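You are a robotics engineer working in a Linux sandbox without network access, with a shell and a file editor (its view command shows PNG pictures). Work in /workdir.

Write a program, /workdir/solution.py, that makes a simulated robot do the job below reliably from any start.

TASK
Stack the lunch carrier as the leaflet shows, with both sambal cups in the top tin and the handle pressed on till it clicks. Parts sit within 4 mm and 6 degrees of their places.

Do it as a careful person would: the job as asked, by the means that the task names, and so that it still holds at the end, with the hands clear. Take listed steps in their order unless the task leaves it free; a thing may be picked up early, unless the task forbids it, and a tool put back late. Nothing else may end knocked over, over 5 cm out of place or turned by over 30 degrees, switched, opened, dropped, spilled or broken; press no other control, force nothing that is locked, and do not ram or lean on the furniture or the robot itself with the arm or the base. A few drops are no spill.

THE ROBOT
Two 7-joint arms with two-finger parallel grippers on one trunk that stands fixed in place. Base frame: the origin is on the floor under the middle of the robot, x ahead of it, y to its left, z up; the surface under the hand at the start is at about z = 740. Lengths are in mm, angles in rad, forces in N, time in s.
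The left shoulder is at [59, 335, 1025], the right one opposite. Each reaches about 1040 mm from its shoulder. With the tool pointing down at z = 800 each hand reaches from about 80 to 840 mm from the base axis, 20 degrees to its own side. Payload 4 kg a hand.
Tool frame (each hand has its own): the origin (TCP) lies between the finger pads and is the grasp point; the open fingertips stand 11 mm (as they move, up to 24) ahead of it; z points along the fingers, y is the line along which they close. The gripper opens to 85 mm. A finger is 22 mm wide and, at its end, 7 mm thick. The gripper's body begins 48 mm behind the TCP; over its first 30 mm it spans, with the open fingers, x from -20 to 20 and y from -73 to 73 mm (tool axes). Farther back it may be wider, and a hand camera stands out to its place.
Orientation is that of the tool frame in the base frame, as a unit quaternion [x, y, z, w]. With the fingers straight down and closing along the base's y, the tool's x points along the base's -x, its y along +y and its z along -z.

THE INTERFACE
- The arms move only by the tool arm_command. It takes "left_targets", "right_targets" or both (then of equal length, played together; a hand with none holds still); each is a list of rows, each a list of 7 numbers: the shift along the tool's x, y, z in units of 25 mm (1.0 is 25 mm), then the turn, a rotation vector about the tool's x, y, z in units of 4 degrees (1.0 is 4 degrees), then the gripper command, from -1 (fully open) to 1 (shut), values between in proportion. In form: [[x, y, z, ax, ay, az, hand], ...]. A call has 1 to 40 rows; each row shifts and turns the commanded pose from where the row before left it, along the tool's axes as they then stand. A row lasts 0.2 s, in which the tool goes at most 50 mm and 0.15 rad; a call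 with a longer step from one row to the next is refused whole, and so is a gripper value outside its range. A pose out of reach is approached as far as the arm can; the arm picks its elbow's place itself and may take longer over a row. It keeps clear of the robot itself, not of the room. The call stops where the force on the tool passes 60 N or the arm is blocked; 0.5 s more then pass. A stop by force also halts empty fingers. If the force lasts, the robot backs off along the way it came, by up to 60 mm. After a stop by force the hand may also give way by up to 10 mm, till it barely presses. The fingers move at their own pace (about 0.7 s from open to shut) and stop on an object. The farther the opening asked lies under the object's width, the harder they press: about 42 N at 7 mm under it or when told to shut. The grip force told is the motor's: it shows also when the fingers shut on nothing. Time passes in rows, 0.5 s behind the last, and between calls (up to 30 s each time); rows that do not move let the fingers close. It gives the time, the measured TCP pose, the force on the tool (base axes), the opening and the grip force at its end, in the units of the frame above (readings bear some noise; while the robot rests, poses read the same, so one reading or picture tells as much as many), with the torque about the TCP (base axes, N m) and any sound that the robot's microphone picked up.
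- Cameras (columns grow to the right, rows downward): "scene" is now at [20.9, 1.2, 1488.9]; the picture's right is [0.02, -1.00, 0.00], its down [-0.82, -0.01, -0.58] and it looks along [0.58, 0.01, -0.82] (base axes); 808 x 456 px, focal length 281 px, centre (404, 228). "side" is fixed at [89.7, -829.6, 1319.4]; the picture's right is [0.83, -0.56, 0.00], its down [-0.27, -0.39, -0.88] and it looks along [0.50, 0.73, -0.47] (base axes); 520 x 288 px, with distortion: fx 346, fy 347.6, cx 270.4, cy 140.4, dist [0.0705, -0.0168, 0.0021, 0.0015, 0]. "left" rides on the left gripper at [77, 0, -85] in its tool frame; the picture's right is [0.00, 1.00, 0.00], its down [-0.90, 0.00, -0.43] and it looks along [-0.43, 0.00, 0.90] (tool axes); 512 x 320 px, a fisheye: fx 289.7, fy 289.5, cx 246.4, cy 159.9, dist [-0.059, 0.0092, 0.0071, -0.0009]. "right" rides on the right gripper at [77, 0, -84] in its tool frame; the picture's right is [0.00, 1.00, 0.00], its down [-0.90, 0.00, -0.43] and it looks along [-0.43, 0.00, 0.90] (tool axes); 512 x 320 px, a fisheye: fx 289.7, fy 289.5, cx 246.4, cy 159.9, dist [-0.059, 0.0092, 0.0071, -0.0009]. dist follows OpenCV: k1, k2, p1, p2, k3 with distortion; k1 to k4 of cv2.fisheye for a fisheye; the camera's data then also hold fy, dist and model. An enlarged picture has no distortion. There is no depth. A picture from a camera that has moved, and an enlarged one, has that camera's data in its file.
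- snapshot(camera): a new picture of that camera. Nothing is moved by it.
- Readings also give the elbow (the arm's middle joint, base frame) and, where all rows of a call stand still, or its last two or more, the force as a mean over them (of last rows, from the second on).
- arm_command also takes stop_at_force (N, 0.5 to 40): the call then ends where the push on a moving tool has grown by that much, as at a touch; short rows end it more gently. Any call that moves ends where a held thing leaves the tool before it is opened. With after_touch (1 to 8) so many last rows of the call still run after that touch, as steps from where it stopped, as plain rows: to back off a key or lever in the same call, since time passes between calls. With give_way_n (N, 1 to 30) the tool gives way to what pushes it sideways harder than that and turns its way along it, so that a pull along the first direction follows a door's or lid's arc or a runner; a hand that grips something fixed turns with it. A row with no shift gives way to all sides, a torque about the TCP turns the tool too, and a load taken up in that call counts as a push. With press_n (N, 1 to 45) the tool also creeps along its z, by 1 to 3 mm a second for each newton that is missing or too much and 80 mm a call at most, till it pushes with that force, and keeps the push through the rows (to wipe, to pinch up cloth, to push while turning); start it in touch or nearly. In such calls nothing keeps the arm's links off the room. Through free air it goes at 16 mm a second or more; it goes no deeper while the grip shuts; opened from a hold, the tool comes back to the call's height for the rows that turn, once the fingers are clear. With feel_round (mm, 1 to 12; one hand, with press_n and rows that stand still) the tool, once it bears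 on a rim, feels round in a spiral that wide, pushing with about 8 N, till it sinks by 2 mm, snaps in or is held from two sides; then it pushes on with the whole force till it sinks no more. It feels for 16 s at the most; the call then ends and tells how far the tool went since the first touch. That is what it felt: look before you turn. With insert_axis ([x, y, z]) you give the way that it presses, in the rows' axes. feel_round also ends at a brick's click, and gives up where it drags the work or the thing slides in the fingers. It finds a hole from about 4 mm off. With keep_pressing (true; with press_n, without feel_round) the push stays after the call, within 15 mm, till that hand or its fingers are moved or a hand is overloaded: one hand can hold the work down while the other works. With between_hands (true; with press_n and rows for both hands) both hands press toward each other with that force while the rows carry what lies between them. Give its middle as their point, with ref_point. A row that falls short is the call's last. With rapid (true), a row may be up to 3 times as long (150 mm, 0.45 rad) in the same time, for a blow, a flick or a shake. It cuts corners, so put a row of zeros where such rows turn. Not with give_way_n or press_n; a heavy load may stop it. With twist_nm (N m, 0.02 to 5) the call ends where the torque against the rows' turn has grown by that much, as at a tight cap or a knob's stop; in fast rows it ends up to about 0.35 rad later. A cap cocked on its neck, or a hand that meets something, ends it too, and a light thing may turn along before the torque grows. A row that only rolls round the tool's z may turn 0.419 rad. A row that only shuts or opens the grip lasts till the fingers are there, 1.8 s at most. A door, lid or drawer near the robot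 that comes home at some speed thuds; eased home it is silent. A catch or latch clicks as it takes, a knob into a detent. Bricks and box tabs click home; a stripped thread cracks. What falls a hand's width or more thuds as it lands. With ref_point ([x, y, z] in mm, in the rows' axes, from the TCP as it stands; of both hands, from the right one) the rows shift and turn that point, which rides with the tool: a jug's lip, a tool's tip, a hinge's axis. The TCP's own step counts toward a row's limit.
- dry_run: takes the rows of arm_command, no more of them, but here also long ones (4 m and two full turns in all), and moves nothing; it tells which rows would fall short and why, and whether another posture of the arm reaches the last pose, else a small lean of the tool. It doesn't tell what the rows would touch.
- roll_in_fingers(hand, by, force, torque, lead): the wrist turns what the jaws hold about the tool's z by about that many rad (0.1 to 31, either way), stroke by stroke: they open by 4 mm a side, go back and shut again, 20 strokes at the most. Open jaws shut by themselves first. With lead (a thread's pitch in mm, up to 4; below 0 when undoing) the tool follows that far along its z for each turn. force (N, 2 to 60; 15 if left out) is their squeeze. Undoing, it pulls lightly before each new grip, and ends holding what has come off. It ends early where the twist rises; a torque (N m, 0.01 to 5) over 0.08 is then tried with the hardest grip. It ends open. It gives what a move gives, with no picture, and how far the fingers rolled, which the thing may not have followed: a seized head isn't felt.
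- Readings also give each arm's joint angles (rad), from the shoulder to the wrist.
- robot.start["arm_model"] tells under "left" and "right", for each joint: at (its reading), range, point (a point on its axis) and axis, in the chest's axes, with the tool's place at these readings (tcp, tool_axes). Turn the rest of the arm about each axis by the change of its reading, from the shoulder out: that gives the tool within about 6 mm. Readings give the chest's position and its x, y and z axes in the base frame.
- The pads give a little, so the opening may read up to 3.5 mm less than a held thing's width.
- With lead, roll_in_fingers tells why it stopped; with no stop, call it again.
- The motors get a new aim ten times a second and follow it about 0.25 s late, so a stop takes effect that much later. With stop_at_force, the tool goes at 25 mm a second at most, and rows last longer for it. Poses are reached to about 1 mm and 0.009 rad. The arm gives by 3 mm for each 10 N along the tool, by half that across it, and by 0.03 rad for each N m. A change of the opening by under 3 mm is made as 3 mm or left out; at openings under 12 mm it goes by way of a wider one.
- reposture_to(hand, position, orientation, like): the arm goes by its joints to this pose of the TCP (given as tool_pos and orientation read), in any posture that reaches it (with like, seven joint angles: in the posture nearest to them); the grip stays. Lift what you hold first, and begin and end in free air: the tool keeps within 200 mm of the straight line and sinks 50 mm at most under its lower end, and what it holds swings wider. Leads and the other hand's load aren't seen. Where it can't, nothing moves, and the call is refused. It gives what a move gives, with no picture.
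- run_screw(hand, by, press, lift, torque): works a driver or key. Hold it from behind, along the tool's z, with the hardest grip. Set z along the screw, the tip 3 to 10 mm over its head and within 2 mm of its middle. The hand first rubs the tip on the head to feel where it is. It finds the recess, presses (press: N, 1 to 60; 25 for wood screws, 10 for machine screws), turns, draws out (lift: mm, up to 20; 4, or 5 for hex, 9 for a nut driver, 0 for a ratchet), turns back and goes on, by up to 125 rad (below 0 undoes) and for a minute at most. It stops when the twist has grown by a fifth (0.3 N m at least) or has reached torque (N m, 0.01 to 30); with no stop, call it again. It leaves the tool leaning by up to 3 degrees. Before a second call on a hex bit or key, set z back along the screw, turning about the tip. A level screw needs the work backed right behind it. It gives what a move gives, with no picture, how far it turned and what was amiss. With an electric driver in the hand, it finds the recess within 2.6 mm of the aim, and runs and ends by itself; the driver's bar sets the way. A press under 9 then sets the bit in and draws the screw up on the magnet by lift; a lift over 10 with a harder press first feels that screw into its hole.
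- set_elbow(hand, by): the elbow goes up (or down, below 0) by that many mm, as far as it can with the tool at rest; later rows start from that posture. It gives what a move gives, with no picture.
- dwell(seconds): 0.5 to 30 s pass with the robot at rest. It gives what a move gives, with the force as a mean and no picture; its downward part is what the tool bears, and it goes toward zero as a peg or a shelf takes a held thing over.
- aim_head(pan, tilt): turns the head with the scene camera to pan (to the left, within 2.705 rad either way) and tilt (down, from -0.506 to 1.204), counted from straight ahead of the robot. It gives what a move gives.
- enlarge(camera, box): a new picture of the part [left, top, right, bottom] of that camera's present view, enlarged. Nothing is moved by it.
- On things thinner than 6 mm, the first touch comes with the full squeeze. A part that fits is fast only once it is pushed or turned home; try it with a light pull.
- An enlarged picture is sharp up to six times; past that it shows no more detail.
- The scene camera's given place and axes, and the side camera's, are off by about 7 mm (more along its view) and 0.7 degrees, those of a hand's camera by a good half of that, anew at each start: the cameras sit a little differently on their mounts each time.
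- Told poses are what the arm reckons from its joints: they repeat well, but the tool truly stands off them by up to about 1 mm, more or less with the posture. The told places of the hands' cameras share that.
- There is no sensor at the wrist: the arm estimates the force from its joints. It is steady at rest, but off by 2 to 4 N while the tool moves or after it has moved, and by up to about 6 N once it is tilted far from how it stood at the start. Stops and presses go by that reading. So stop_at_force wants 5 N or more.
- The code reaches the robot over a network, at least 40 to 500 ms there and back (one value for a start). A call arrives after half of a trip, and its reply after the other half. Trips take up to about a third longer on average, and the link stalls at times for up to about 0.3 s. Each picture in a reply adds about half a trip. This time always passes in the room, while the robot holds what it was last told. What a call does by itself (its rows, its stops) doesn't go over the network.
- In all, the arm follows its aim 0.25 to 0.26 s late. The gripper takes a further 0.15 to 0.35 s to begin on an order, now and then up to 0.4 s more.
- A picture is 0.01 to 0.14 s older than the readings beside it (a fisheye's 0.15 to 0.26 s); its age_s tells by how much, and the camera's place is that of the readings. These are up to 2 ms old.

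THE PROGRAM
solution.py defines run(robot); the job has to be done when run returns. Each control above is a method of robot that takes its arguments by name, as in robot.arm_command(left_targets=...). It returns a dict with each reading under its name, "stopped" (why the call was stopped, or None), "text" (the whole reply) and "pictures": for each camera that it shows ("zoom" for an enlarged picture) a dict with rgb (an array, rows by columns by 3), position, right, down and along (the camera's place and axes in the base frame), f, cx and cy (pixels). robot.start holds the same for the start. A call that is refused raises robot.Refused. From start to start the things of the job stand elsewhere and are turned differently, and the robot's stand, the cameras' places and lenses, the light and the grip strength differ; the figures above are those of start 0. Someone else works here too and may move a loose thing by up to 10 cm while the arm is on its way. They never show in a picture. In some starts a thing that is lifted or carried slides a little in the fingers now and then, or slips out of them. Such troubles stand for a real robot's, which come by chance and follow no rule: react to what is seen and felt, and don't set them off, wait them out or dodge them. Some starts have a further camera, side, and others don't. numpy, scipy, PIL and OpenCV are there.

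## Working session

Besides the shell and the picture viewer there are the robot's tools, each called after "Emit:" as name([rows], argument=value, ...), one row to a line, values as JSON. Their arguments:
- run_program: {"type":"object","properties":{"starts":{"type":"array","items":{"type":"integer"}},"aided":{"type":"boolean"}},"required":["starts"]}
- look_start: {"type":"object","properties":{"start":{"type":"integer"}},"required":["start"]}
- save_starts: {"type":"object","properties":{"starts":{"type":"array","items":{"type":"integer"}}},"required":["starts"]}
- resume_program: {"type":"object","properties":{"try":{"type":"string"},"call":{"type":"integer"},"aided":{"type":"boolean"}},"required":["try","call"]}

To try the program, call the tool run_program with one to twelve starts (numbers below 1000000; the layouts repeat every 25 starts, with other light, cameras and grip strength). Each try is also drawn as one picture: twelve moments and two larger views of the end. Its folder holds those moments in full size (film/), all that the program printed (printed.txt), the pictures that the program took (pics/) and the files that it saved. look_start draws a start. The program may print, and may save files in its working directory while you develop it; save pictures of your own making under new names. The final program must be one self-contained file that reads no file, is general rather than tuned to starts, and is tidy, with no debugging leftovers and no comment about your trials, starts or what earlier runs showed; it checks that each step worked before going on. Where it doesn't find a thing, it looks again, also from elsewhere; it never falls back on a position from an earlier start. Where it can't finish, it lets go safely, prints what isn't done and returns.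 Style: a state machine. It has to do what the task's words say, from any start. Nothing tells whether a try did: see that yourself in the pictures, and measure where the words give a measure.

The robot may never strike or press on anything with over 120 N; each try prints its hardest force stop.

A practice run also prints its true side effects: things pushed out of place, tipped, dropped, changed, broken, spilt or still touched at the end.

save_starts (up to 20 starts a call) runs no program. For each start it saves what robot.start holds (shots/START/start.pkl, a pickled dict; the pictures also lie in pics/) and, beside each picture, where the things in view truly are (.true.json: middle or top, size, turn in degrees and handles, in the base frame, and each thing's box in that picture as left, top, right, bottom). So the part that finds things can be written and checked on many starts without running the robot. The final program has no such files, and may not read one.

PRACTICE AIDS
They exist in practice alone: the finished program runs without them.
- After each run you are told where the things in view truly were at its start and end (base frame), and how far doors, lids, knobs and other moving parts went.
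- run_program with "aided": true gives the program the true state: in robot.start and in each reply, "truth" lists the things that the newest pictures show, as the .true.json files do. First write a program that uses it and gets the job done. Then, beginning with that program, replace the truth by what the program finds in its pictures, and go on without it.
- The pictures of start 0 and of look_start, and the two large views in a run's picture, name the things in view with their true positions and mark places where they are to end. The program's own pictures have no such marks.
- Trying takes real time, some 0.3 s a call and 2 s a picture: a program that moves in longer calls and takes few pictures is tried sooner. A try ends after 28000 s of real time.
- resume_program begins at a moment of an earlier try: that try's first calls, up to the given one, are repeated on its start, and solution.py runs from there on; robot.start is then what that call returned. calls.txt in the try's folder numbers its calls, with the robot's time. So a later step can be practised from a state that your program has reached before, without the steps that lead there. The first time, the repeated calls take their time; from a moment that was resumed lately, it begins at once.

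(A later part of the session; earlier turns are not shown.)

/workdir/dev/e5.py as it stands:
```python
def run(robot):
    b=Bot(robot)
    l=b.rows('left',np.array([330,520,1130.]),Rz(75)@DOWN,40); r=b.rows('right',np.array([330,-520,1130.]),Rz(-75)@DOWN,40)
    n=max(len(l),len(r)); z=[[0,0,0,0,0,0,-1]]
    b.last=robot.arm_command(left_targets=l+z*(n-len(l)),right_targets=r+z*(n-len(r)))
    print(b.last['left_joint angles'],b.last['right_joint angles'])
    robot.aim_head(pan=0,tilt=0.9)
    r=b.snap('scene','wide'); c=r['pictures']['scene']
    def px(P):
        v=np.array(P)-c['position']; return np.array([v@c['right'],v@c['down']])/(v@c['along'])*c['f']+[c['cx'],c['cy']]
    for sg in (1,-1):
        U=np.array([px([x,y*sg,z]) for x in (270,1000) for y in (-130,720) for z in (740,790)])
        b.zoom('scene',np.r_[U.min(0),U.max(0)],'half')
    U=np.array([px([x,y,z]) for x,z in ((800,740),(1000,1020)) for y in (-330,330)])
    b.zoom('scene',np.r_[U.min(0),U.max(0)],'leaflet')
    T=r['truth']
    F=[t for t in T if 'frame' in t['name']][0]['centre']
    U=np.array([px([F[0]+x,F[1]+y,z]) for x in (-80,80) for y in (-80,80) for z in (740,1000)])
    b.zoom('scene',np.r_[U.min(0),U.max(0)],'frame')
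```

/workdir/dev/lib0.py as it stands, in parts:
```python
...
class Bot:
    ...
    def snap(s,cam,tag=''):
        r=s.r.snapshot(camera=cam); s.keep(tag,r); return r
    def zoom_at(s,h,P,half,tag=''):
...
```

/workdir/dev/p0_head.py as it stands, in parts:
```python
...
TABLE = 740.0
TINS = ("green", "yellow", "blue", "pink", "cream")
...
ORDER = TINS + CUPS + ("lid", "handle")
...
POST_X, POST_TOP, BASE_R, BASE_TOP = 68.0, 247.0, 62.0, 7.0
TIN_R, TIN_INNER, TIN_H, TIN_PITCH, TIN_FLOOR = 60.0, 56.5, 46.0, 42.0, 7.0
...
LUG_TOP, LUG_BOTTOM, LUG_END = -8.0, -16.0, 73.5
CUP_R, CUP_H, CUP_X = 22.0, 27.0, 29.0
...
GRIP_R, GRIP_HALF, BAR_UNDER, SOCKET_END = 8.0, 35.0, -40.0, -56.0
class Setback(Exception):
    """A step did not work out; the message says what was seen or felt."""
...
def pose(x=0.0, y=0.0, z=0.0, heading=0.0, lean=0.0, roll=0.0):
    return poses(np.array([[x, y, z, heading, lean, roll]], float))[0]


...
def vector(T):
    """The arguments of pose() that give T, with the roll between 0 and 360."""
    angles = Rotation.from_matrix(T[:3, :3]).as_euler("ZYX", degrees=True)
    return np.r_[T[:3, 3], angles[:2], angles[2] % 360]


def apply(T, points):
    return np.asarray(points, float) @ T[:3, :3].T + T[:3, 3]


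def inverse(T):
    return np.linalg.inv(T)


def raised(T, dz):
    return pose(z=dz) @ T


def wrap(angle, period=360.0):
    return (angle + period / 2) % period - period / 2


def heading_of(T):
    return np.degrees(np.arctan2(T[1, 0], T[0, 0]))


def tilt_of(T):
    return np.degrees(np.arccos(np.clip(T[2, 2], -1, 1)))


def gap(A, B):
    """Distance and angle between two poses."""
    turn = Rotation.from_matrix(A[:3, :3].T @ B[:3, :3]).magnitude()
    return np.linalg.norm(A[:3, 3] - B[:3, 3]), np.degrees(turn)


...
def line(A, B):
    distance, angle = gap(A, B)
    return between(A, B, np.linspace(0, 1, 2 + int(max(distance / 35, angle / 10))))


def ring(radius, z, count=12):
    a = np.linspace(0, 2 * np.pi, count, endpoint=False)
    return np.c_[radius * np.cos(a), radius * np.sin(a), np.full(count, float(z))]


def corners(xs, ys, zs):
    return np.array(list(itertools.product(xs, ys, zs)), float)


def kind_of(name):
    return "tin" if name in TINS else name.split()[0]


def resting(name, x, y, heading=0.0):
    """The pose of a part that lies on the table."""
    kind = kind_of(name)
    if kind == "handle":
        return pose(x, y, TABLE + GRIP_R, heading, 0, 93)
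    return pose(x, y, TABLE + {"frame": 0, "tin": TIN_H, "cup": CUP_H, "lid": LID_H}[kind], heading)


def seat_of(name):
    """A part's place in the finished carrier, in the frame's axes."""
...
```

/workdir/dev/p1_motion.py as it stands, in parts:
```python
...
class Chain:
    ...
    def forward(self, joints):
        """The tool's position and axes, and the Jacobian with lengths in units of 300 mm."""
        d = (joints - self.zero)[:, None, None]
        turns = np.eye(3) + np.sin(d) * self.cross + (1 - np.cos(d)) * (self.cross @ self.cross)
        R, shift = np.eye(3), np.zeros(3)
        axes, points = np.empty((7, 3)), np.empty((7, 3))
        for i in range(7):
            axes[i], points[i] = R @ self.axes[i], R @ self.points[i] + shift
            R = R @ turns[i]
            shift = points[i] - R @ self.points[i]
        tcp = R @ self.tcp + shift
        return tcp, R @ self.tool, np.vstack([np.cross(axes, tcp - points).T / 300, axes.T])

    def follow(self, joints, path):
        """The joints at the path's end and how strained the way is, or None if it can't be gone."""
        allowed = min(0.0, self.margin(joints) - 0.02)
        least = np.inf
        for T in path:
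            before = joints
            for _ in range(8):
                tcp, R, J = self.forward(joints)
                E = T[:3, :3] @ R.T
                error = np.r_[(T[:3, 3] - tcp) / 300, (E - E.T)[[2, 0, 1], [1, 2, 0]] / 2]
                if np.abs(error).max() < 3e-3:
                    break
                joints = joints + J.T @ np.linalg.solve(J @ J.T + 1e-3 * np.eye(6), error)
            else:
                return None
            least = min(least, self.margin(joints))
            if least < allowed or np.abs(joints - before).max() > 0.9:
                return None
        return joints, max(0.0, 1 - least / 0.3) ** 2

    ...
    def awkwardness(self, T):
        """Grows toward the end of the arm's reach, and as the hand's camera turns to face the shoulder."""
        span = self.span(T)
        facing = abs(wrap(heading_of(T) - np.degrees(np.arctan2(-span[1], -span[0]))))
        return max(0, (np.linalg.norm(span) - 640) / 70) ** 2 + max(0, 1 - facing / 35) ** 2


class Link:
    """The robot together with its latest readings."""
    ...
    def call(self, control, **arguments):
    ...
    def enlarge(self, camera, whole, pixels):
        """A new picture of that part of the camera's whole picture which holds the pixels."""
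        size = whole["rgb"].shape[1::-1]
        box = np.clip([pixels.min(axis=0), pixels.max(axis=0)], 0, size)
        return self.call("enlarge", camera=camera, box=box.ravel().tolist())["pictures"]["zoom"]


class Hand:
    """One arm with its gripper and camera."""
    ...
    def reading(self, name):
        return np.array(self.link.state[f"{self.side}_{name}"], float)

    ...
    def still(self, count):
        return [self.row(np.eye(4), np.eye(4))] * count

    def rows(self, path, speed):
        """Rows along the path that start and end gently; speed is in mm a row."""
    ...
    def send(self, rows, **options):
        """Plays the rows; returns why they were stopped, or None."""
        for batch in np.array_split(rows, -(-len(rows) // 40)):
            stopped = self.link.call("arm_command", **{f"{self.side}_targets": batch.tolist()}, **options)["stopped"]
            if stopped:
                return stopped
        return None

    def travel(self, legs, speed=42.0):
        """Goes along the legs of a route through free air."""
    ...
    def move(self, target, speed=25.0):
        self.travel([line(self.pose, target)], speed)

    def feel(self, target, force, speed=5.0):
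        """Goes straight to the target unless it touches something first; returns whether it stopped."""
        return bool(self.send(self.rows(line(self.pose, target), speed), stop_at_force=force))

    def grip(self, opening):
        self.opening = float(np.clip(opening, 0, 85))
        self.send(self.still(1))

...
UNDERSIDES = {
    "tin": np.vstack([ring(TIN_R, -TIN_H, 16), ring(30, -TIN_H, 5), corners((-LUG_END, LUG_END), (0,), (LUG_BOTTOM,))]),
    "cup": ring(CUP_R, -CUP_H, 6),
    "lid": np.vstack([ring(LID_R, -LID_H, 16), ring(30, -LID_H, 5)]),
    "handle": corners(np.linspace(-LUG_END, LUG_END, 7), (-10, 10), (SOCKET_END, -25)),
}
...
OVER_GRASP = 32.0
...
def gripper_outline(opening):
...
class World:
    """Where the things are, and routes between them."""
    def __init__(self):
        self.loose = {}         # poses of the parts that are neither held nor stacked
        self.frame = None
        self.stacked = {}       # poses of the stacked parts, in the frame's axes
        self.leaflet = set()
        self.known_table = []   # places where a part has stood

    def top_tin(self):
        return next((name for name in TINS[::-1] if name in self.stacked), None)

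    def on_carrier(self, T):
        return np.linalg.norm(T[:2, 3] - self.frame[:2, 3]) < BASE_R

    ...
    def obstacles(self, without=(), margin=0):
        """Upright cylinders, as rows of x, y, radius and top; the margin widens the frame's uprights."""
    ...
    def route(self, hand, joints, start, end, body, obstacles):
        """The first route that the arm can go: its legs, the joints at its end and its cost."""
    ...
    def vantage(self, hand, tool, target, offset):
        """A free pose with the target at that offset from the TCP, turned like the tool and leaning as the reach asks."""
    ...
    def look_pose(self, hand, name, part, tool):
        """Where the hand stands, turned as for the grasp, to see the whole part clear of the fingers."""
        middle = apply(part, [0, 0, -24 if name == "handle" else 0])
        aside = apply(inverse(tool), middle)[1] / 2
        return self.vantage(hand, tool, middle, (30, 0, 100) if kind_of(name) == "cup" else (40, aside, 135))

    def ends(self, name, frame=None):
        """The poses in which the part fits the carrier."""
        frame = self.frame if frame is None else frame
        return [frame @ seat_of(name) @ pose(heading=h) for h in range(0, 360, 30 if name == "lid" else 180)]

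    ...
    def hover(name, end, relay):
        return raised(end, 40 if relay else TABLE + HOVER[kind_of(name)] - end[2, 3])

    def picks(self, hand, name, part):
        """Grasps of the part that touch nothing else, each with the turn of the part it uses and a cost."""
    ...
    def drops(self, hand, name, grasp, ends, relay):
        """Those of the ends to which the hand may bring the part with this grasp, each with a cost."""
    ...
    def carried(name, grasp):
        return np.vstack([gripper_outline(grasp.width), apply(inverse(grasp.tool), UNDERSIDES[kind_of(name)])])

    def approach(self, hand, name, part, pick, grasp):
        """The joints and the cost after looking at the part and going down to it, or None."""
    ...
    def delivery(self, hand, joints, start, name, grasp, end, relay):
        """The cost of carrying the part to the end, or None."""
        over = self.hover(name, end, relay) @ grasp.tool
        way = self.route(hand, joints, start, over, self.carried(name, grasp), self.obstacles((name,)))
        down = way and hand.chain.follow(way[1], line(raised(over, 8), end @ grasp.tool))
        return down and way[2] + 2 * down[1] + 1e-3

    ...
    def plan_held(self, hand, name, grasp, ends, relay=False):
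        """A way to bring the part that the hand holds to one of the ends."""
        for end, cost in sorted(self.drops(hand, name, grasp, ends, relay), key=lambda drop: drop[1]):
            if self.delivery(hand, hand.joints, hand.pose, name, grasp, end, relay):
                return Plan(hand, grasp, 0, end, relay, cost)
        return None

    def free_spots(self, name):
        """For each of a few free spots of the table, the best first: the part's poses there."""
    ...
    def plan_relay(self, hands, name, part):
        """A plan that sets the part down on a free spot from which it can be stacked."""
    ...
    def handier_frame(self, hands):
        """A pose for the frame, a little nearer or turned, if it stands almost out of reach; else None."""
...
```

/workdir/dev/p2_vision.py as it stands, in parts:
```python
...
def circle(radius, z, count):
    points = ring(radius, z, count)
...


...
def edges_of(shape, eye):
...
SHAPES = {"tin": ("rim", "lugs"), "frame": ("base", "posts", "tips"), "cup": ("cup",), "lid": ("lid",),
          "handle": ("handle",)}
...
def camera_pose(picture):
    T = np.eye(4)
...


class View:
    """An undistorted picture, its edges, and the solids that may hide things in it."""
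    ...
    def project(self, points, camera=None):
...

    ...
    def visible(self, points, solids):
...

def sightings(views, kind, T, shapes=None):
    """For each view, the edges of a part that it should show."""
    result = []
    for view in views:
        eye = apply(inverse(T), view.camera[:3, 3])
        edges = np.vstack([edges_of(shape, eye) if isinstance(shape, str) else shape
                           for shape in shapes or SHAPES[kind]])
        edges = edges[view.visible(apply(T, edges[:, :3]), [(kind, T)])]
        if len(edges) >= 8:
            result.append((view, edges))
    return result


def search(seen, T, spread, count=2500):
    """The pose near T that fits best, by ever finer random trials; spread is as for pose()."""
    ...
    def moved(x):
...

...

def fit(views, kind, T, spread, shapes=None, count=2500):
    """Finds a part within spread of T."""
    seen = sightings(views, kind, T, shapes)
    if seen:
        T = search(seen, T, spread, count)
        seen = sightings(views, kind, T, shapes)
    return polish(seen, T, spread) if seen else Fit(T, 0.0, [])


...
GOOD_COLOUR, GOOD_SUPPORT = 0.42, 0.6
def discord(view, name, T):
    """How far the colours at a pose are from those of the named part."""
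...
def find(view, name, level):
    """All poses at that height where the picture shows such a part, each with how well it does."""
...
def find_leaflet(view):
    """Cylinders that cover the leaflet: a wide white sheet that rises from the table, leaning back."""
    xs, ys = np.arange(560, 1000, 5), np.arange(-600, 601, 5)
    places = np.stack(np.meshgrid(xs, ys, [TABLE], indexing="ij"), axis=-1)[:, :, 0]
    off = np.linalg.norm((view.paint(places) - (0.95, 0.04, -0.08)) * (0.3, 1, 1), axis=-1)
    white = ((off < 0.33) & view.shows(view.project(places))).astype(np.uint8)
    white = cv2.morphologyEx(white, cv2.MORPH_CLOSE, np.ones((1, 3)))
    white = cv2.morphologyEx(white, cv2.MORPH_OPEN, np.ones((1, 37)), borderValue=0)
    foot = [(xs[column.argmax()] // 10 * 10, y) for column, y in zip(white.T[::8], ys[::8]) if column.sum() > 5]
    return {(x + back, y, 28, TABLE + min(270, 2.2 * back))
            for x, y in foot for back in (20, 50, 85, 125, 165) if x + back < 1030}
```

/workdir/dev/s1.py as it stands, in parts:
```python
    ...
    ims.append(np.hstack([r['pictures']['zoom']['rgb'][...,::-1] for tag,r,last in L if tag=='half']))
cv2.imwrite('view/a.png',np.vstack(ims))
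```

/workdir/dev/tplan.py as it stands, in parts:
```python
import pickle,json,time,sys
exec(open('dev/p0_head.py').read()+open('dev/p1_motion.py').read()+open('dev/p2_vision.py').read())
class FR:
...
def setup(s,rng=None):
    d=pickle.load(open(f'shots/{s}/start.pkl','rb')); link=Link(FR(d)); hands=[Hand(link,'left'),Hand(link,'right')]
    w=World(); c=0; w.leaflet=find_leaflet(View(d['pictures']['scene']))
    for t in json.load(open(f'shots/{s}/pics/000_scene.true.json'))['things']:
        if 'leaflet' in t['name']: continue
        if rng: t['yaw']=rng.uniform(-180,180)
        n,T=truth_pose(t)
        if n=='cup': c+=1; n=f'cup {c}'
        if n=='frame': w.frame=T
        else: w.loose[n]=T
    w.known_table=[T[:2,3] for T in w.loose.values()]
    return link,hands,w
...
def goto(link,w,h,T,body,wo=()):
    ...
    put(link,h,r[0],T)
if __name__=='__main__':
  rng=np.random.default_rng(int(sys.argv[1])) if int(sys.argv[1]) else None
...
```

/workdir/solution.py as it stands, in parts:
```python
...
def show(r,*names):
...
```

```bash
cd /workdir; cat > dev/s3.py <<'E'
exec(open('dev/tplan.py').read().split("if __name__")[0])
np.set_printoptions(suppress=True,linewidth=160,precision=2)
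ims=[]
for s,n in ((20,'cup 1'),(0,'handle'),(12,'handle'),(22,'handle')):
    link,hands,w=setup(s)
    for h in hands: goto(link,w,h,h.home,gripper_outline(85))
    w.stacked={k:seat_of(k) for k in ORDER[:ORDER.index(n)]}; w.loose={k:T for k,T in w.loose.items() if k not in w.stacked}
    h=hands[n!='handle']; print('layout',s,vector(w.frame).round(),vector(w.loose[n]).round())
    P=[p for p in w.picks(h,n,w.loose[n]) if p[0].stacks]
    for g,turn,c in P[:6]:
        pick=w.loose[n]@pose(heading=turn)@g.tool; a=w.approach(h,n,w.loose[n],pick,g)
        print('  ',vector(pick).round(),c,bool(a),[(vector(e@g.tool)[3:].round(),bool(a and w.delivery(h,a[0],pick,n,g,e,False))) for e,_ in w.drops(h,n,g,w.ends(n),False)])
    p=link.state['pictures']['scene']; v=View(p); im=cv2.resize(p['rgb'][...,::-1],None,fx=2,fy=2)
    for x,y,r,top in w.leaflet: cv2.circle(im,tuple((2*v.project(np.array([x,y,top]))).astype(int)),2,(0,0,255),-1)
    ims.append(im[100:560,400:1200])
cv2.imwrite('view/a.png',np.vstack([np.hstack(ims[:2]),np.hstack(ims[2:])]))
E
python3 dev/s3.py
```

```text
layout 20 [ 496.   14.  740. -101.    0.    0.] [ 807. -255.  767.   42.    0.    0.]
layout 0 [469. 236. 740. -83.   0.   0.] [756. 468. 748.  97.   0.  93.]
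   [756. 468. 765.  97.   0. 180.] 0.0 True []
   [755. 472. 767.  97.  12. 180.] 0.0 True []
   [756. 464. 767.  97. -12. 180.] 0.0 True [(array([-71.,   1.,  87.]), False)]
   [756. 468. 765. -83.   0. 180.] 0.0 True []
   [756. 464. 767. -83.  12. 180.] 0.0 True [(array([109.,  -1., 273.]), False)]
   [755. 472. 767. -83. -12. 180.] 0.0 True []
layout 12 [498.  73. 740.  -3.   0.   0.] [ 735.  475.  748. -132.    0.   93.]
   [ 735.  475.  765. -132.    0.  180.] 0.0 True [(array([-3.,  0., 87.]), True), (array([177.,   0.,  87.]), False)]
   [ 732.  472.  767. -132.   12.  180.] 0.0 True [(array([-15.,  -1.,  87.]), False), (array([165.,  -1.,  87.]), False)]
   [735. 475. 765.  48.   0. 180.] 0.0 True [(array([177.,   0., 273.]), False), (array([ -3.,   0., 273.]), False)]
   [732. 472. 767.  48. -12. 180.] 0.0 True [(array([165.,   1., 273.]), False), (array([-15.,   1., 273.]), False)]
layout 22 [595.  72. 740. 174.   0.   0.] [ 767.  580.  748. -108.    0.   93.]
   [ 766.  577.  767. -108.   12.  180.] 0.0 False [(array([162.,  -1.,  87.]), False), (array([-18.,  -1.,  87.]), False)]
   [766. 577. 767.  72. -12. 180.] 0.0 True [(array([-18.,   1., 273.]), False), (array([162.,   1., 273.]), False)]
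```

View /workdir/view/a.png

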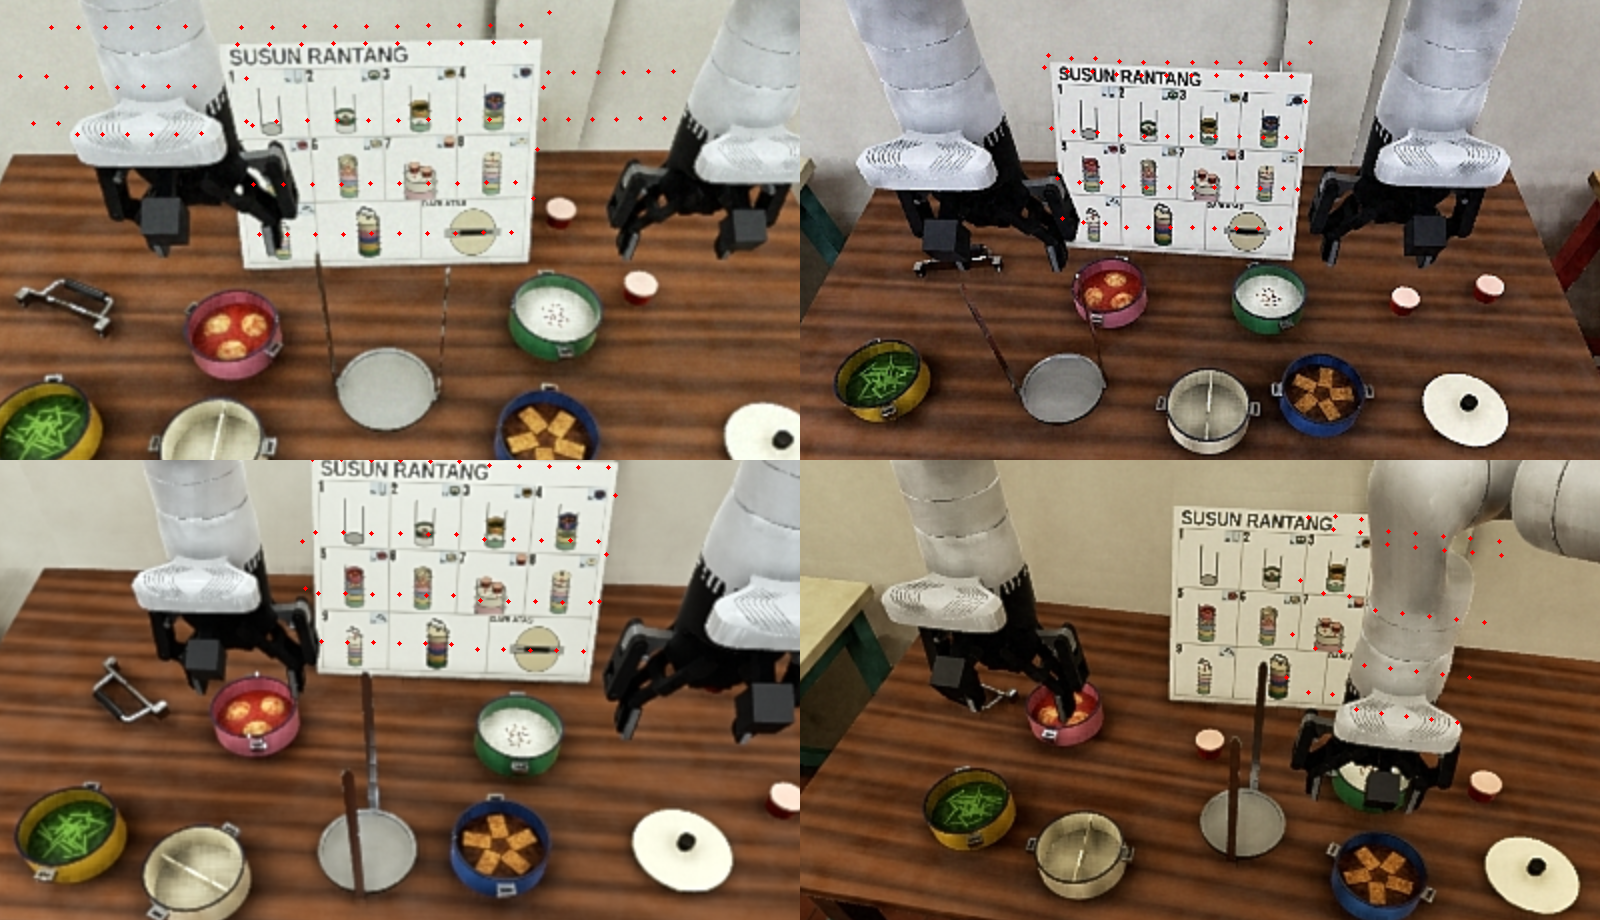

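```bash
cd /workdir; python3 - <<'E'
s=open('dev/p2_vision.py').read()
a=s.index('    foot = [(xs[column')
s=s[:a]+'''    foot = np.where(white.sum(axis=0) > 5, xs[white.argmax(axis=0)], np.nan)
    cylinders = set()
    for i in range(4, len(ys) - 4, 7):
        slope = (foot[i + 4] - foot[i - 4]) / 40
        if abs(slope) < 0.5:
            cylinders |= {(foot[i] + back, ys[i] - slope * back, 30, TABLE + min(270, 2.2 * back))
                          for back in (22, 50, 85, 125, 165) if foot[i] + back < 1030}
    return cylinders
'''
open('dev/p2_vision.py','w').write(s)
s=open('dev/p1_motion.py').read()
s=s.replace('''        """The tool's position and axes, and the Jacobian with lengths in units of 300 mm."""''','''        """The tool's position and axes, the Jacobian with lengths in units of 300 mm, and the elbow."""''')
s=s.replace('''np.vstack([np.cross(axes, tcp - points).T / 300, axes.T])''','''np.vstack([np.cross(axes, tcp - points).T / 300, axes.T]), points[3]''')
s=s.replace('tcp, R, J = self.forward(joints)','tcp, R, J, elbow = self.forward(joints)')
s=s.replace('if least < allowed or np.abs(joints - before).max() > 0.9:','if least < allowed or np.abs(joints - before).max() > 0.9 or elbow[2] < self.shoulder[2] + 20:')
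s=s.replace('''        self.leaflet = set()
''','''        self.leaflet = set()    # cylinders
''')
open('dev/p1_motion.py','w').write(s)
E
cat > dev/p3_job.py <<'E'


# ---------------------------------------------------------------- the job

class Job:
    """The state machine. Each state is a method that returns the next state, or raises Setback."""

    PATIENCE = 8    # setbacks with one part before the job is given up

    def __init__(self, robot):
        self.link = Link(robot)
        self.hands = [Hand(self.link, "left"), Hand(self.link, "right")]
        self.world = World()
        self.scene = None                   # the scene camera's whole picture
        self.scene_correction = np.eye(4)
        self.landmarks = []                 # places as the scene camera told them, and as a hand measured them
        self.first_leaflet = set()
        self.frame_measured = False
        self.plan = None
        self.held = None                    # the pose of the held part in the tool's frame
        self.clicked = False
        self.doubt = False                  # whether the part in work may have been left in the carrier
        self.setbacks = Counter()

    def run(self):
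        state = self.begin
        while state:
            try:
                state = state()
            except Setback as setback:
                print(f"{self.name}, {state.__name__}: {setback}")
                self.setbacks[self.name] += 1
                if state == self.give_up:
                    break
                state = self.recover if self.setbacks[self.name] <= self.PATIENCE else self.give_up
        left = [name for name in ORDER if name not in self.world.stacked]
        print("Not done: " + ", ".join(left) if left else "The lunch carrier is stacked and its handle has clicked.")

    # ------------------------------------------------------------ helpers

    @property
    def name(self):
        """The part in work."""
        return next((name for name in ORDER if name not in self.world.stacked), None)

    @property
    def kind(self):
        return kind_of(self.name)

    @property
    def hand(self):
        return self.plan.hand

    @property
    def grasp(self):
        """The planned grasp, or the one that the picture showed."""
        return self.plan.grasp if self.held is None else self.plan.grasp._replace(tool=inverse(self.held))

    @property
    def part(self):
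        """The pose of the held part."""
        return self.hand.pose @ self.held

    def loaded(self, hand):
        return self.held is not None and hand is self.hand

    def free_hands(self):
        """The hands that hold nothing, the one used last first."""
        hands = sorted(self.hands, key=lambda hand: not (self.plan and hand is self.hand))
        return [hand for hand in hands if not self.loaded(hand)]

    def way_to(self, hand, target, margin=0):
        if self.loaded(hand):
            body = self.world.carried(self.name, self.grasp)
        else:
            body = gripper_outline(max(hand.opening, hand.width))
        return self.world.route(hand, hand.joints, hand.pose, target, body, self.world.obstacles(margin=margin))

    def go(self, hand, target, wary=False):
        """Goes to the target over everything in the way; if wary, and able, also over where the frame may be moved."""
        for other in self.hands:
            if other is not hand and gap(other.pose, other.home)[0] > 30:
                self.park(other)
        way = wary and self.way_to(hand, target, 100) or self.way_to(hand, target)
        if not way:
            raise Setback(f"no way for the {hand.side} arm")
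        hand.travel(way[0], 30 if self.loaded(hand) else 42)

    def park(self, hand):
        """Brings the hand out of the scene camera's view, and an empty hand's arm into its usual posture."""
        if gap(hand.pose, hand.home)[0] > 10:
            way = self.way_to(hand, hand.home)
            if way:
                hand.travel(way[0], 30 if self.loaded(hand) else 42)
            else:
                self.rise(hand)
        if hand.home_joints is None:
            hand.home_joints = hand.joints
        if np.abs(hand.joints - hand.home_joints).max() > 0.7 and not (self.loaded(hand) and self.kind == "tin"):
            self.link.call("reposture_to", hand=hand.side, position=hand.home[:3, 3].tolist(),
                           orientation=Rotation.from_matrix(hand.home[:3, :3]).as_quat().tolist(),
                           like=hand.home_joints.tolist())

    def rise(self, hand):
        """Goes up and toward the parking place, without turning, till the hand is well over everything."""
        start = hand.pose
        for share in (0, 0.25, 0.5, 0.75):
            target = start.copy()
            target[:3, 3] += share * (hand.home[:3, 3] - start[:3, 3])
            target[2, 3] = max(start[2, 3], TABLE + POST_TOP + (170 if abs(start[2, 2]) < 0.5 else 130))
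            way = self.way_to(hand, target)
            if way:
                return hand.travel(way[0], 30)
        raise Setback(f"no way up for the {hand.side} arm")

    def hover_over(self, hands, target, offset, headings):
        """Brings one of the hands to where it looks down on the target; returns that hand."""
        for hand in hands:
            turns = sorted(headings, key=lambda heading: abs(wrap(heading - heading_of(hand.pose))))
            for heading in turns:
                T = self.world.vantage(hand, pose(heading=heading, roll=180), target, offset)
                if hand.chain.awkwardness(T) < 0.9 and self.way_to(hand, T):
                    hand.opening = 85.0
                    self.go(hand, T)
                    return hand
        raise Setback("no hand can get a look at it")

    def carrier_solids(self, frame):
        """The frame, the top tin and what lies in or on it."""
        names = [name for name in self.world.stacked if name not in TINS or name == self.world.top_tin()]
        return [("frame", frame)] + [(kind_of(name), frame @ self.world.stacked[name]) for name in names]

    def fit_carrier(self, views, frame, spread):
        """Finds the carrier by its uprights and by the rim of whatever is on top."""
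        top = "lid" if "lid" in self.world.stacked else self.world.top_tin()
        shapes = SHAPES["frame"]
        if top:
            T = self.world.stacked[top]
            rim, posts = edges_of("lid" if top == "lid" else "rim", np.array([1.0, 0, 0])), edges_of("posts", None)
            rim = rim[rim[:, 2] <= 0]
            shapes = ["tips", posts[posts[:, 2] > T[2, 3]], np.c_[apply(T, rim[:, :3]), rim[:, 3:] @ T[:3, :3].T]]
        return fit(views, "frame", frame, spread, shapes, riders=self.carrier_solids(np.eye(4))[1:])

    def note_frame(self, T):
        """Takes a new pose of the frame, keeping which of its two like ends is which."""
        old = self.world.frame
        flipped = old is not None and abs(wrap(heading_of(T) - heading_of(old))) > 90
        self.world.frame = T @ pose(heading=180 * flipped)

    def note_parts(self, views):
        """Notes where the pictures show the loose parts and the carrier; returns the names of those seen."""
        world, taken, seen = self.world, [], set()
        wanted = [name for name in ORDER if name not in world.stacked and not (name == self.name and self.held is not None)]
        top = "lid" if "lid" in world.stacked else world.top_tin() or "frame"
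        levels = {name.split()[0]: resting(name, 0, 0)[2, 3] for name in wanted}
        levels[top] = TABLE + (0 if top == "frame" else seat_of(top)[2, 3])
        finds = [(quality, sort, T) for sort, level in levels.items() for view in views
                 for quality, T in find(view, sort, level)]
        for _, sort, T in sorted(finds, key=lambda found: -found[0]):
            names = [name for name in wanted + [top] if name.split()[0] == sort and name not in seen]
            radius = CUP_R if sort == "cup" else 20 if sort == "handle" else TIN_R
            if not names or any(np.linalg.norm(T[:2, 3] - at) < 0.8 * (radius + other) for at, other in taken):
                continue
            name = min(names, key=lambda name: gap(world.loose[name], T)[0] if name in world.loose else 1000)
            seen.add(name)
            taken.append((T[:2, 3], radius))
            if name == top:
                self.note_carrier(top, T)
            else:
                world.loose[name] = T
                world.known_table.append(T[:2, 3])
        return seen

    def note_carrier(self, top, T):
        """Compares a rough sighting of the carrier's top part with the frame's pose so far."""
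        old = self.world.frame
        heading = heading_of(old if top == "lid" else T)
        if (not self.frame_measured or np.linalg.norm(T[:2, 3] - old[:2, 3]) > 15
                or abs(wrap(heading - heading_of(old), 180)) > 15):
            self.note_frame(pose(*T[:2, 3], TABLE, heading))
            self.frame_measured = False

    def measure_carrier(self, hands):
        """Measures the frame from above; returns the picture."""
        frame = self.world.frame
        target = apply(frame, [0, 0, POST_TOP])
        hand = self.hover_over(hands, target, (28, 0, 72), heading_of(frame) + np.arange(0, 360, 45))
        view = hand.view(apply(frame, np.vstack([ring(80, POST_TOP), ring(70, 0)])))
        found = self.fit_carrier([view], frame, (5, 5, 0, 3, 0, 0))
        if found.support < 0.7 or not self.frame_measured:
            starts = [frame @ pose(heading=heading) for heading in (0, 30, -30, 60, -60, 90)]
            found = max((self.fit_carrier([view], T, (20, 20, 0, 15, 0, 0)) for T in starts), key=lambda f: f.support)
        self.frame_measured = found.support > GOOD_SUPPORT
        if not self.frame_measured:
            raise Setback("the carrier is not where it was last seen")
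        self.note_frame(found.pose)
        return view

    def measure_part(self, T, spread):
        """Measures the loose part in work, which the hand looks at."""
        kind = self.kind
        in_carrier = self.world.on_carrier(T)
        turn = spread * (kind in ("tin", "handle"))
        outline = np.vstack([UNDERSIDES[kind], UNDERSIDES[kind] * (1, 1, 0)])
        view = self.hand.view(apply(T, outline * 1.1), self.carrier_solids(self.world.frame))
        spreads = (spread, 2, spread, 3, turn, 1) if kind == "handle" else (spread, spread, 2 + 3 * in_carrier, turn, 0, 0)
        found = fit([view], kind, T, spreads)
        if found.support < GOOD_SUPPORT or discord(view, self.name, found.pose) > GOOD_COLOUR + 0.25:
            raise Setback("it is not where it was last seen")
        self.world.loose[self.name] = found.pose
        return found.pose

    def measure_held(self, views):
        """Measures how the part sits in the fingers."""
        turn = self.kind in ("tin", "handle")
        for spread in (4, 10, 18):
            found = fit(views, self.kind, self.part, (spread, spread, spread, spread * turn, spread, spread))
            if found.support > GOOD_SUPPORT + 0.1:
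                break
        if found.support < GOOD_SUPPORT:
            raise Setback("it is not seen in the fingers")
        self.held = inverse(self.hand.pose) @ found.pose

    def view_held(self):
        outline = np.vstack([UNDERSIDES[self.kind], UNDERSIDES[self.kind] * (1, 1, 0)])
        return self.hand.view(apply(self.part, outline))

    def still_holds(self):
        return abs(self.hand.width - self.plan.grasp.width) < (2.3 if self.kind in ("tin", "cup") else 4)

    def put(self, target, speed=12.0):
        """Brings the held part to a pose in free air, and corrects what the arm misses."""
        for _ in range(3):
            self.hand.move(target @ inverse(self.held), speed)
            off = vector(inverse(target) @ self.part)
            if np.all(np.abs(wrap(off)) < (0.4, 0.9, 1.5, 0.6, 1, 1)):
                break

    def lower(self, target, force, speed=5.0):
        """Lowers the held part till it touches; returns how far over the target it came to rest."""
        self.hand.feel(target @ inverse(self.held), force, speed)
        if not self.still_holds():
            raise Setback("it left the fingers")
        return self.part[2, 3] - target[2, 3]

    def let_go(self):
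        """Opens the fingers and draws them clear of the part."""
        hand = self.hand
        self.held = None
        hand.grip(self.plan.grasp.release)
        self.draw_back(hand)

    @staticmethod
    def draw_back(hand):
        level = abs(hand.pose[2, 2]) < 0.5
        hand.move(hand.pose @ pose(z=-70) if level else raised(hand.pose, OVER_GRASP), 12)

    # ------------------------------------------------------------ states: finding the things

    def begin(self):
        self.link.call("aim_head", pan=0, tilt=0.9)
        return self.survey

    def survey(self):
        """Looks over both halves of the table with the scene camera."""
        for hand in self.hands:
            self.park(hand)
        if self.scene is None:
            self.scene = self.link.call("snapshot", camera="scene")["pictures"]["scene"]
        whole = View(self.scene)
        halves = [whole.project(corners((280, 1000), (-130 * sign, 740 * sign), (TABLE, TABLE + 50))) for sign in (1, -1)]
        views = [View(self.link.enlarge("scene", self.scene, pixels), self.scene_correction) for pixels in halves]
        if len(self.world.stacked) < 3:
            leaflet = find_leaflet(views[0]) | find_leaflet(views[1])
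            self.world.leaflet = self.first_leaflet | leaflet
            if self.frame_measured and not self.first_leaflet:
                self.first_leaflet = leaflet
        seen = self.note_parts(views)
        if self.name in seen:
            self.doubt = False
        if self.world.frame is None or not (self.doubt or self.held is not None or self.name in self.world.loose):
            return self.sweep
        if self.setbacks[self.name] % 3 == 2 and not self.doubt and len(seen) <= len(self.world.loose):
            return self.sweep
        return self.prepare

    def sweep(self):
        """Looks for what the scene camera missed with the hands' cameras."""
        missing = {name for name in ORDER if name not in self.world.stacked} - set(self.world.loose) | {self.name}
        if self.held is not None:
            missing = set()
        spots = [(500, 150), (740, 150), (740, 470), (500, 470), (500, -150), (740, -150), (740, -470), (500, -470)]
        for x, y in spots:
            hands = sorted(self.free_hands(), key=lambda hand: -hand.sign * y)
            try:
                hand = self.hover_over(hands, np.array([x, y, TABLE]), (-20, 0, 310), range(0, 360, 45))
            except Setback:
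                continue
            missing -= self.note_parts([hand.view(apply(pose(x, y, TABLE), ring(330, 0)))])
            if not missing and self.frame_measured:
                break
        if self.world.frame is None or self.held is None and self.name not in self.world.loose:
            self.doubt = self.world.frame is not None
            raise Setback("it is not to be seen on the table")
        return self.prepare

    def prepare(self):
        if not all(hand.calibrated for hand in self.hands):
            return self.calibrate
        if self.doubt:
            return self.inspect
        return self.choose if self.frame_measured else self.measure

    def calibrate(self):
        """Finds how a hand's camera truly sits, from three views of a tin that stands on the table."""
        hand, world = next(hand for hand in self.hands if not hand.calibrated), self.world

        def bother(name):
            at = world.loose[name][:2, 3]
            return np.linalg.norm(at - (500, 300 * hand.sign)) + 2 * max(0, 260 - np.linalg.norm(at - world.frame[:2, 3]))

        tins = sorted((name for name in TINS if name in world.loose), key=bother)
        name = tins[self.setbacks[self.name] // 2 % len(tins)]
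        rough = tin = world.loose[name]
        away = tin[:3, 3] - hand.chain.shoulder
        sights = []
        for turn, offset in ((-90, (40, 0, 140)), (0, (30, 0, 250)), (90, (40, 0, 140))):
            heading = np.degrees(np.arctan2(away[1], away[0])) + turn * hand.sign
            self.hover_over([hand], tin[:3, 3], offset, [heading])
            view = hand.view(apply(tin, ring(80, 0)))
            found = fit([view], "tin", tin, (16 if sights else 36, 16 if sights else 36, 14, 10, 1, 1), count=8000)
            found = fit([view], "tin", found.pose, (2, 2, 4, 2, 3, 3))
            if found.support < GOOD_SUPPORT + 0.1:
                raise Setback(f"the {name} tin is not where it was last seen")
            sights.append((view.told, inverse(view.camera) @ found.pose))
            tin = resting(name, *found.pose[:2, 3], heading_of(found.pose))

        def residuals(x):
            true = inverse(tin @ pose(x[6], x[7], 0, x[8]))
            offs = [wrap(vector(true @ told @ pose(*x[:6]) @ seen)) for told, seen in sights]
            return np.r_[(np.array(offs) / (0.4, 0.4, 0.7, 0.4, 0.6, 0.6)).ravel(), x[:6] / (3, 3, 6, 0.35, 0.35, 0.35)]

        solution = least_squares(residuals, np.zeros(9))
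        if np.abs(solution.fun).max() > 6:
            raise Setback(f"the views of the {name} tin disagree")
        hand.correction, hand.calibrated = pose(*solution.x[:6]), True
        world.loose[name] = tin @ pose(*solution.x[6:8], 0, solution.x[8])
        self.landmarks.append((rough[:3, 3], world.loose[name][:3, 3]))
        return self.prepare

    def measure(self):
        """Measures the carrier; the first time, it also puts the scene camera right by what the hands measured."""
        rough = self.world.frame
        self.measure_carrier(self.free_hands())
        if not self.landmarks:
            return self.choose
        told, true = np.array(self.landmarks + [(rough[:3, 3], self.world.frame[:3, 3])]).transpose(1, 0, 2)
        camera = camera_pose(self.scene)

        def bearings(points, x):
            local = apply(inverse(camera @ pose(*x)), points)
            return local[:, :2] / local[:, 2:]

        def residuals(x):
            return np.r_[400 * (bearings(true, x) - bearings(told, np.zeros(6))).ravel(), x / (6, 6, 12, 0.7, 0.7, 0.7)]

        self.scene_correction = pose(*least_squares(residuals, np.zeros(6), loss="soft_l1").x)
        self.landmarks = []
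        return self.survey

    # ------------------------------------------------------------ states: one part

    def choose(self):
        """Plans the next move of the part in work."""
        world, name = self.world, self.name
        if self.held is not None:
            plan = self.setbacks[name] % 2 and world.plan_held(self.hand, name, self.grasp, world.ends(name))
            self.plan = plan or self.way_to_table()
            return self.carry
        for hand in self.hands:
            self.park(hand)
        part = world.loose[name]
        plan = world.plan(self.hands, name, part, world.ends(name)) or world.plan_relay(self.hands, name, part)
        if not plan:
            raise Setback("no arm can bring it to the carrier")
        self.plan = plan
        return self.look

    def way_to_table(self):
        for ends in self.world.free_spots(self.name):
            plan = self.world.plan_held(self.hand, self.name, self.grasp, ends, relay=True)
            if plan:
                return plan
        raise Setback("no free spot to set it down")

    def pick_pose(self):
        return self.world.loose[self.name] @ pose(heading=self.plan.turn) @ self.plan.grasp.tool

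    def look(self):
        """Measures the part from afar, and once more from just over it."""
        hand, part = self.hand, self.world.loose[self.name]
        hand.opening = self.plan.grasp.opening
        self.go(hand, self.world.look_pose(hand, self.name, part, self.pick_pose()))
        part = self.measure_part(part, 14)
        self.go(hand, raised(self.pick_pose(), OVER_GRASP))
        self.measure_part(part, 4)
        return self.take

    def take(self):
        """Goes down, shuts the fingers, lifts the part a little and sees how it sits."""
        hand, pick, name = self.hand, self.pick_pose(), self.name
        hand.move(raised(pick, OVER_GRASP), 12)
        if hand.feel(pick, 7) and hand.pose[2, 3] > pick[2, 3] + 4:
            raise Setback("the fingers touched something on their way down")
        hand.grip(self.plan.grasp.squeeze)
        if not self.still_holds():
            raise Setback(f"the fingers shut to {hand.width:.0f} mm")
        self.held = inverse(hand.pose) @ self.world.loose.pop(name) @ pose(heading=self.plan.turn)
        self.doubt = self.world.on_carrier(self.part)
        hand.move(raised(hand.pose, 20), 8)
        self.measure_held([self.view_held()])
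        return self.carry

    def carry(self):
        over = self.world.hover(self.name, self.plan.end, self.plan.relay)
        self.doubt = not self.plan.relay
        self.go(self.hand, over @ self.grasp.tool, wary=not self.plan.relay)
        if not self.still_holds():
            raise Setback("it left the fingers")
        return self.set_down if self.plan.relay else self.align

    def set_down(self):
        """Sets the part on the table, to be taken anew."""
        self.measure_held([self.view_held()])
        self.put(raised(self.plan.end, 25))
        if self.lower(raised(self.plan.end, -2), 6) > 8:
            raise Setback("it met something over the table")
        self.world.loose[self.name] = self.plan.end
        self.let_go()
        return self.survey

    def align(self):
        """Sees the held part and the carrier in the same pictures, and brings the part over its place."""
        hand, world, name = self.hand, self.world, self.name
        seat = inverse(world.frame) @ self.plan.end
        views = [self.view_held()]
        threads = self.kind in ("tin", "handle")
        if threads:
            tips = apply(world.frame, corners((-POST_X, POST_X), (0,), (POST_TOP,)))
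            tip = tips[np.argmax(apply(inverse(hand.pose), tips)[:, 0])]
            views.append(hand.view(tip + corners((-4, 4), (-4, 4), (-15, 45))))
        self.measure_held(views)
        for view in views:
            view.solids.append((self.kind, self.part))
        found = self.fit_carrier(views, world.frame, (4, 4, 0, 0, 0, 0))
        if found.support < GOOD_SUPPORT:
            self.frame_measured = False
            raise Setback("the carrier is not where it was last seen")
        frame = found.pose
        if threads:
            frame = fit(views[1:], "frame", frame, (1.5, 2, 0, 0, 0, 0), ["tips"], 400,
                        self.carrier_solids(np.eye(4))[1:]).pose
        world.frame = frame
        self.plan = self.plan._replace(end=frame @ seat)
        self.put(world.hover(name, self.plan.end, False))
        return self.thread if threads else self.seat

    def thread(self):
        """Lowers both slots or sockets over the tips of the uprights, and sees that they went in."""
        mouth = LUG_BOTTOM if self.kind == "tin" else SOCKET_END
        touching = raised(self.plan.end, TABLE + POST_TOP - mouth - self.plan.end[2, 3])
        if self.kind == "tin" and self.lower(raised(touching, 12), 6) > 4:
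            raise Setback("it met an upright with its bottom")
        self.put(raised(touching, 4), 5)
        before = self.held
        short = self.lower(raised(touching, -7), 6, 2.5)
        self.measure_held([self.view_held()])
        if short > 3 or gap(before, self.held)[1] > 2.5 or gap(before, self.held)[0] > 2.5:
            self.hand.move(raised(self.hand.pose, 20), 8)
            self.setbacks[self.name, "thread"] += 1
            if self.setbacks[self.name, "thread"] % 3 == 0:
                raise Setback("it does not go over the uprights")
            self.put(self.world.hover(self.name, self.plan.end, False))
            return self.align
        self.held = before
        return self.seat

    def seat(self):
        """Lowers the part onto its place."""
        end = self.plan.end
        if self.part[2, 3] > end[2, 3] + 20 and self.lower(raised(end, 10), 8) < 3:
            self.put(raised(end, 8), 5)
        short = self.lower(raised(end, -2.5), 7, 2.5) - 2.5
        if short > 4.5:
            raise Setback(f"it sticks {short:.0f} mm over its place")
        if self.name == TINS[0]:
            return self.pull_nearer
        return self.press if self.kind == "handle" else self.release

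    def pull_nearer(self):
        """Slides a frame that stands almost out of reach a little nearer, by the first tin."""
        frame = self.world.handier_frame(self.hands)
        if frame is not None:
            target = frame @ inverse(self.world.frame) @ self.plan.end @ inverse(self.held)
            if self.hand.chain.follow(self.hand.joints, line(self.hand.pose, target)):
                self.hand.move(raised(target, 1), 4)
                self.plan = self.plan._replace(end=frame @ inverse(self.world.frame) @ self.plan.end)
                self.world.frame, self.frame_measured = frame, False
        return self.release

    def press(self):
        """Presses the handle down, harder each time till it clicks, and takes the load off again."""
        hand = self.hand
        self.link.heard = ""
        for depth in (9, 14, 19, 23, 26):
            start = hand.pose
            down = hand.rows(line(start, raised(start, -depth)), 3)
            up = hand.rows(line(raised(start, -depth), start), 3)
            heard = self.link.heard
            if hand.send(down + hand.still(3) + up):
                break
            if "snap" in heard:
                break
        self.clicked = "snap" in self.link.heard
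        return self.release

    def release(self):
        self.let_go()
        return self.inspect

    def inspect(self):
        """Looks at the carrier and sees whether the part in work sits in its place."""
        world, name, kind = self.world, self.name, self.kind
        if kind == "handle" and abs(self.hand.pose[2, 2]) < 0.5:
            view = self.hand.view(apply(world.frame @ seat_of(name), UNDERSIDES[kind]))
            view.solids += self.carrier_solids(world.frame)
        else:
            world.stacked[name] = seat_of(name)
            try:
                view = self.measure_carrier(self.free_hands())
            finally:
                del world.stacked[name]
            view.solids += self.carrier_solids(world.frame)
        turn = kind in ("tin", "handle")
        for spread in (3, 10):
            found = fit([view], kind, world.frame @ seat_of(name), (spread, spread, spread, 3 * turn, spread / 2, spread / 2))
            if found.support > GOOD_SUPPORT + 0.1:
                break
        self.doubt = False
        if found.support < GOOD_SUPPORT or discord(view, name, found.pose) > GOOD_COLOUR + 0.4:
            raise Setback("it is not seen in the carrier")
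        off = inverse(world.frame @ seat_of(name)) @ found.pose
        if np.linalg.norm(off[:2, 3]) > 3.2 or abs(off[2, 3]) > 3 or tilt_of(off) > 4 or kind == "handle" and not self.clicked:
            world.loose[name] = found.pose
            raise Setback(f"it sits {np.linalg.norm(off[:3, 3]):.1f} mm and {tilt_of(off):.0f} degrees off its place")
        world.loose.pop(name, None)
        world.stacked[name] = pose(*off[:2, 3]) @ seat_of(name)
        return self.survey if self.name else self.finish

    # ------------------------------------------------------------ states: ending and setbacks

    def finish(self):
        for hand in self.hands:
            self.park(hand)
        return None

    def recover(self):
        """Gets the hand clear, with the part if it still holds it, and looks at everything anew."""
        if self.plan and self.held is not None and not self.still_holds():
            self.let_go()
        elif self.plan and self.held is None and self.hand.opening == self.plan.grasp.squeeze:
            self.let_go()
        return self.survey

    def give_up(self):
        """Sets down what is held and parks the hands."""
        if self.held is not None:
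            if self.still_holds():
                self.plan = self.way_to_table()
                self.go(self.hand, self.world.hover(self.name, self.plan.end, True) @ self.grasp.tool)
                self.lower(raised(self.plan.end, -2), 6)
            self.let_go()
        return self.finish()


def run(robot):
    Job(robot).run()
E
python3 - <<'E'
s=open('/workdir/dev/p2_vision.py').read()
s=s.replace('''def sightings(views, kind, T, shapes=None):
    """For each view, the edges of a part that it should show."""''','''def sightings(views, kind, T, shapes=None, riders=()):
    """For each view, the edges of a part that it should show; riders are solids that go with the part."""''')
s=s.replace('''view.visible(apply(T, edges[:, :3]), [(kind, T)])]''','''view.visible(apply(T, edges[:, :3]), [(kind, T)] + [(sort, T @ at) for sort, at in riders])]''')
s=s.replace('''def fit(views, kind, T, spread, shapes=None, count=2500):''','''def fit(views, kind, T, spread, shapes=None, count=2500, riders=()):''')
s=s.replace('''    seen = sightings(views, kind, T, shapes)
    if seen:
        T = search(seen, T, spread, count)
        seen = sightings(views, kind, T, shapes)''','''    seen = sightings(views, kind, T, shapes, riders)
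    if seen:
        T = search(seen, T, spread, count)
        seen = sightings(views, kind, T, shapes, riders)''')
open('/workdir/dev/p2_vision.py','w').write(s)
E
cat > dev/debug.py <<'E'


# ---- DEV ONLY: logging
import pickle as _pk, time as _tm, traceback as _tb
np.set_printoptions(suppress=True, linewidth=200)
_L = dict(calls=[], fits=0)
def _tp(t):
    n=t['name']; x,y,z=t['centre']
    if 'handle' in n:
        if t['tilt']>45: T=resting('handle',x,y,t['yaw']); T[2,3]=z-1.2
        else: T=pose(x,y,z+24,t['yaw'])
        T[:2,3]+=24*T[:2,2]
        return 'handle',T
    k=[k for k in TINS+('cup','lid','frame') if k in n]
    if not k: return None,None
    n=k[0]; T=resting(n,x,y,t['yaw']); T[2,3]+=z-TABLE-{'frame':123.5,'cup':13.5,'lid':16}.get(n,23)
    return kind_of(n),T
_call=Link.call
def _c(self,control,**a):
    r=_call(self,control,**a)
    _L['calls'].append((control,a,{k:({c:{q:w for q,w in p.items() if q!='rgb'} for c,p in v.items()} if k=='pictures' else v) for k,v in r.items()}))
    if r.get('truth'): _L['truth']=r['truth']
    if r.get('heard'): print('      heard',r['heard'])
    if r.get('stopped') and 'as much as was asked' not in r['stopped']: print('      STOPPED',r['stopped'])
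    return r
Link.call=_c
_fit=fit
def fit(views,kind,T,spread,*a,**k):
    f=_fit(views,kind,T,spread,*a,**k)
    if not _L.get('quiet'):
        c=[P for n,P in map(_tp,_L.get('truth',[])) if n==kind]; e=''
        if c:
            P=min(c,key=lambda P:gap(P,f.pose)[0]); e=f" err {(f.pose[:3,3]-P[:3,3]).round(1)} {wrap(heading_of(f.pose)-heading_of(P),180)*(kind in('tin','frame','handle')):.1f}"
        print(f"      fit#{len(_L['calls'])} {kind} s{spread[0]} sup {f.support:.2f} d {wrap(vector(inverse(T)@f.pose)).round(1)}{e}")
    return f
_np=Job.note_parts
def _n(self,views):
    _L['quiet']=1; s=_np(self,views); _L['quiet']=0
    print('      seen',len(s),'of',len(self.world.loose)+1,'missing',set(self.world.loose)-s); return s
Job.note_parts=_n
def _wrap(n):
    f=getattr(Job,n)
    def g(self):
        print(f"[{self.link.state['time']:.0f}s #{len(_L['calls'])}] {self.name} {n}")
        r=f(self)
        if n=='choose': p=self.plan; print('      plan',p.hand.side,'relay' if p.relay else '',round(p.cost,1),'lean',vector(p.grasp.tool)[4].round(),'end',vector(p.end).round(1)[:4])
        if n=='calibrate': print('      corr',[wrap(vector(h.correction)).round(2) for h in self.hands])
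        if n=='measure': print('      scene',wrap(vector(self.scene_correction)).round(2))
        if n in('align','thread','seat','press') and self.held is not None: print('      off',wrap(vector(inverse(self.plan.end)@self.part)).round(1),'F',self.hand.reading('contact_force'),'w',self.hand.width)
        return r
    g.__name__=n; setattr(Job,n,g)
for _n_ in 'survey sweep calibrate measure choose look take carry set_down align thread seat pull_nearer press release inspect finish recover give_up'.split(): _wrap(_n_)
def run(robot):
    try: Job(robot).run()
    except Exception: print(_tb.format_exc())
    finally: _pk.dump((robot.start,_L['calls']),open('calls.pkl','wb'))
E
cat > build.sh <<'E'
#!/bin/sh
cd /workdir; cat dev/p0_head.py dev/p1_motion.py dev/p2_vision.py dev/p3_job.py > dev/final.py
if [ "$1" = final ]; then cp dev/final.py solution.py; else cat dev/final.py dev/debug.py > solution.py; fi
python3 -m pyflakes dev/final.py 2>/dev/null; python3 -c "exec(open('solution.py').read())"; wc -l dev/final.py
E
chmod +x build.sh; ./build.sh
```

```text
1586 dev/final.py
```

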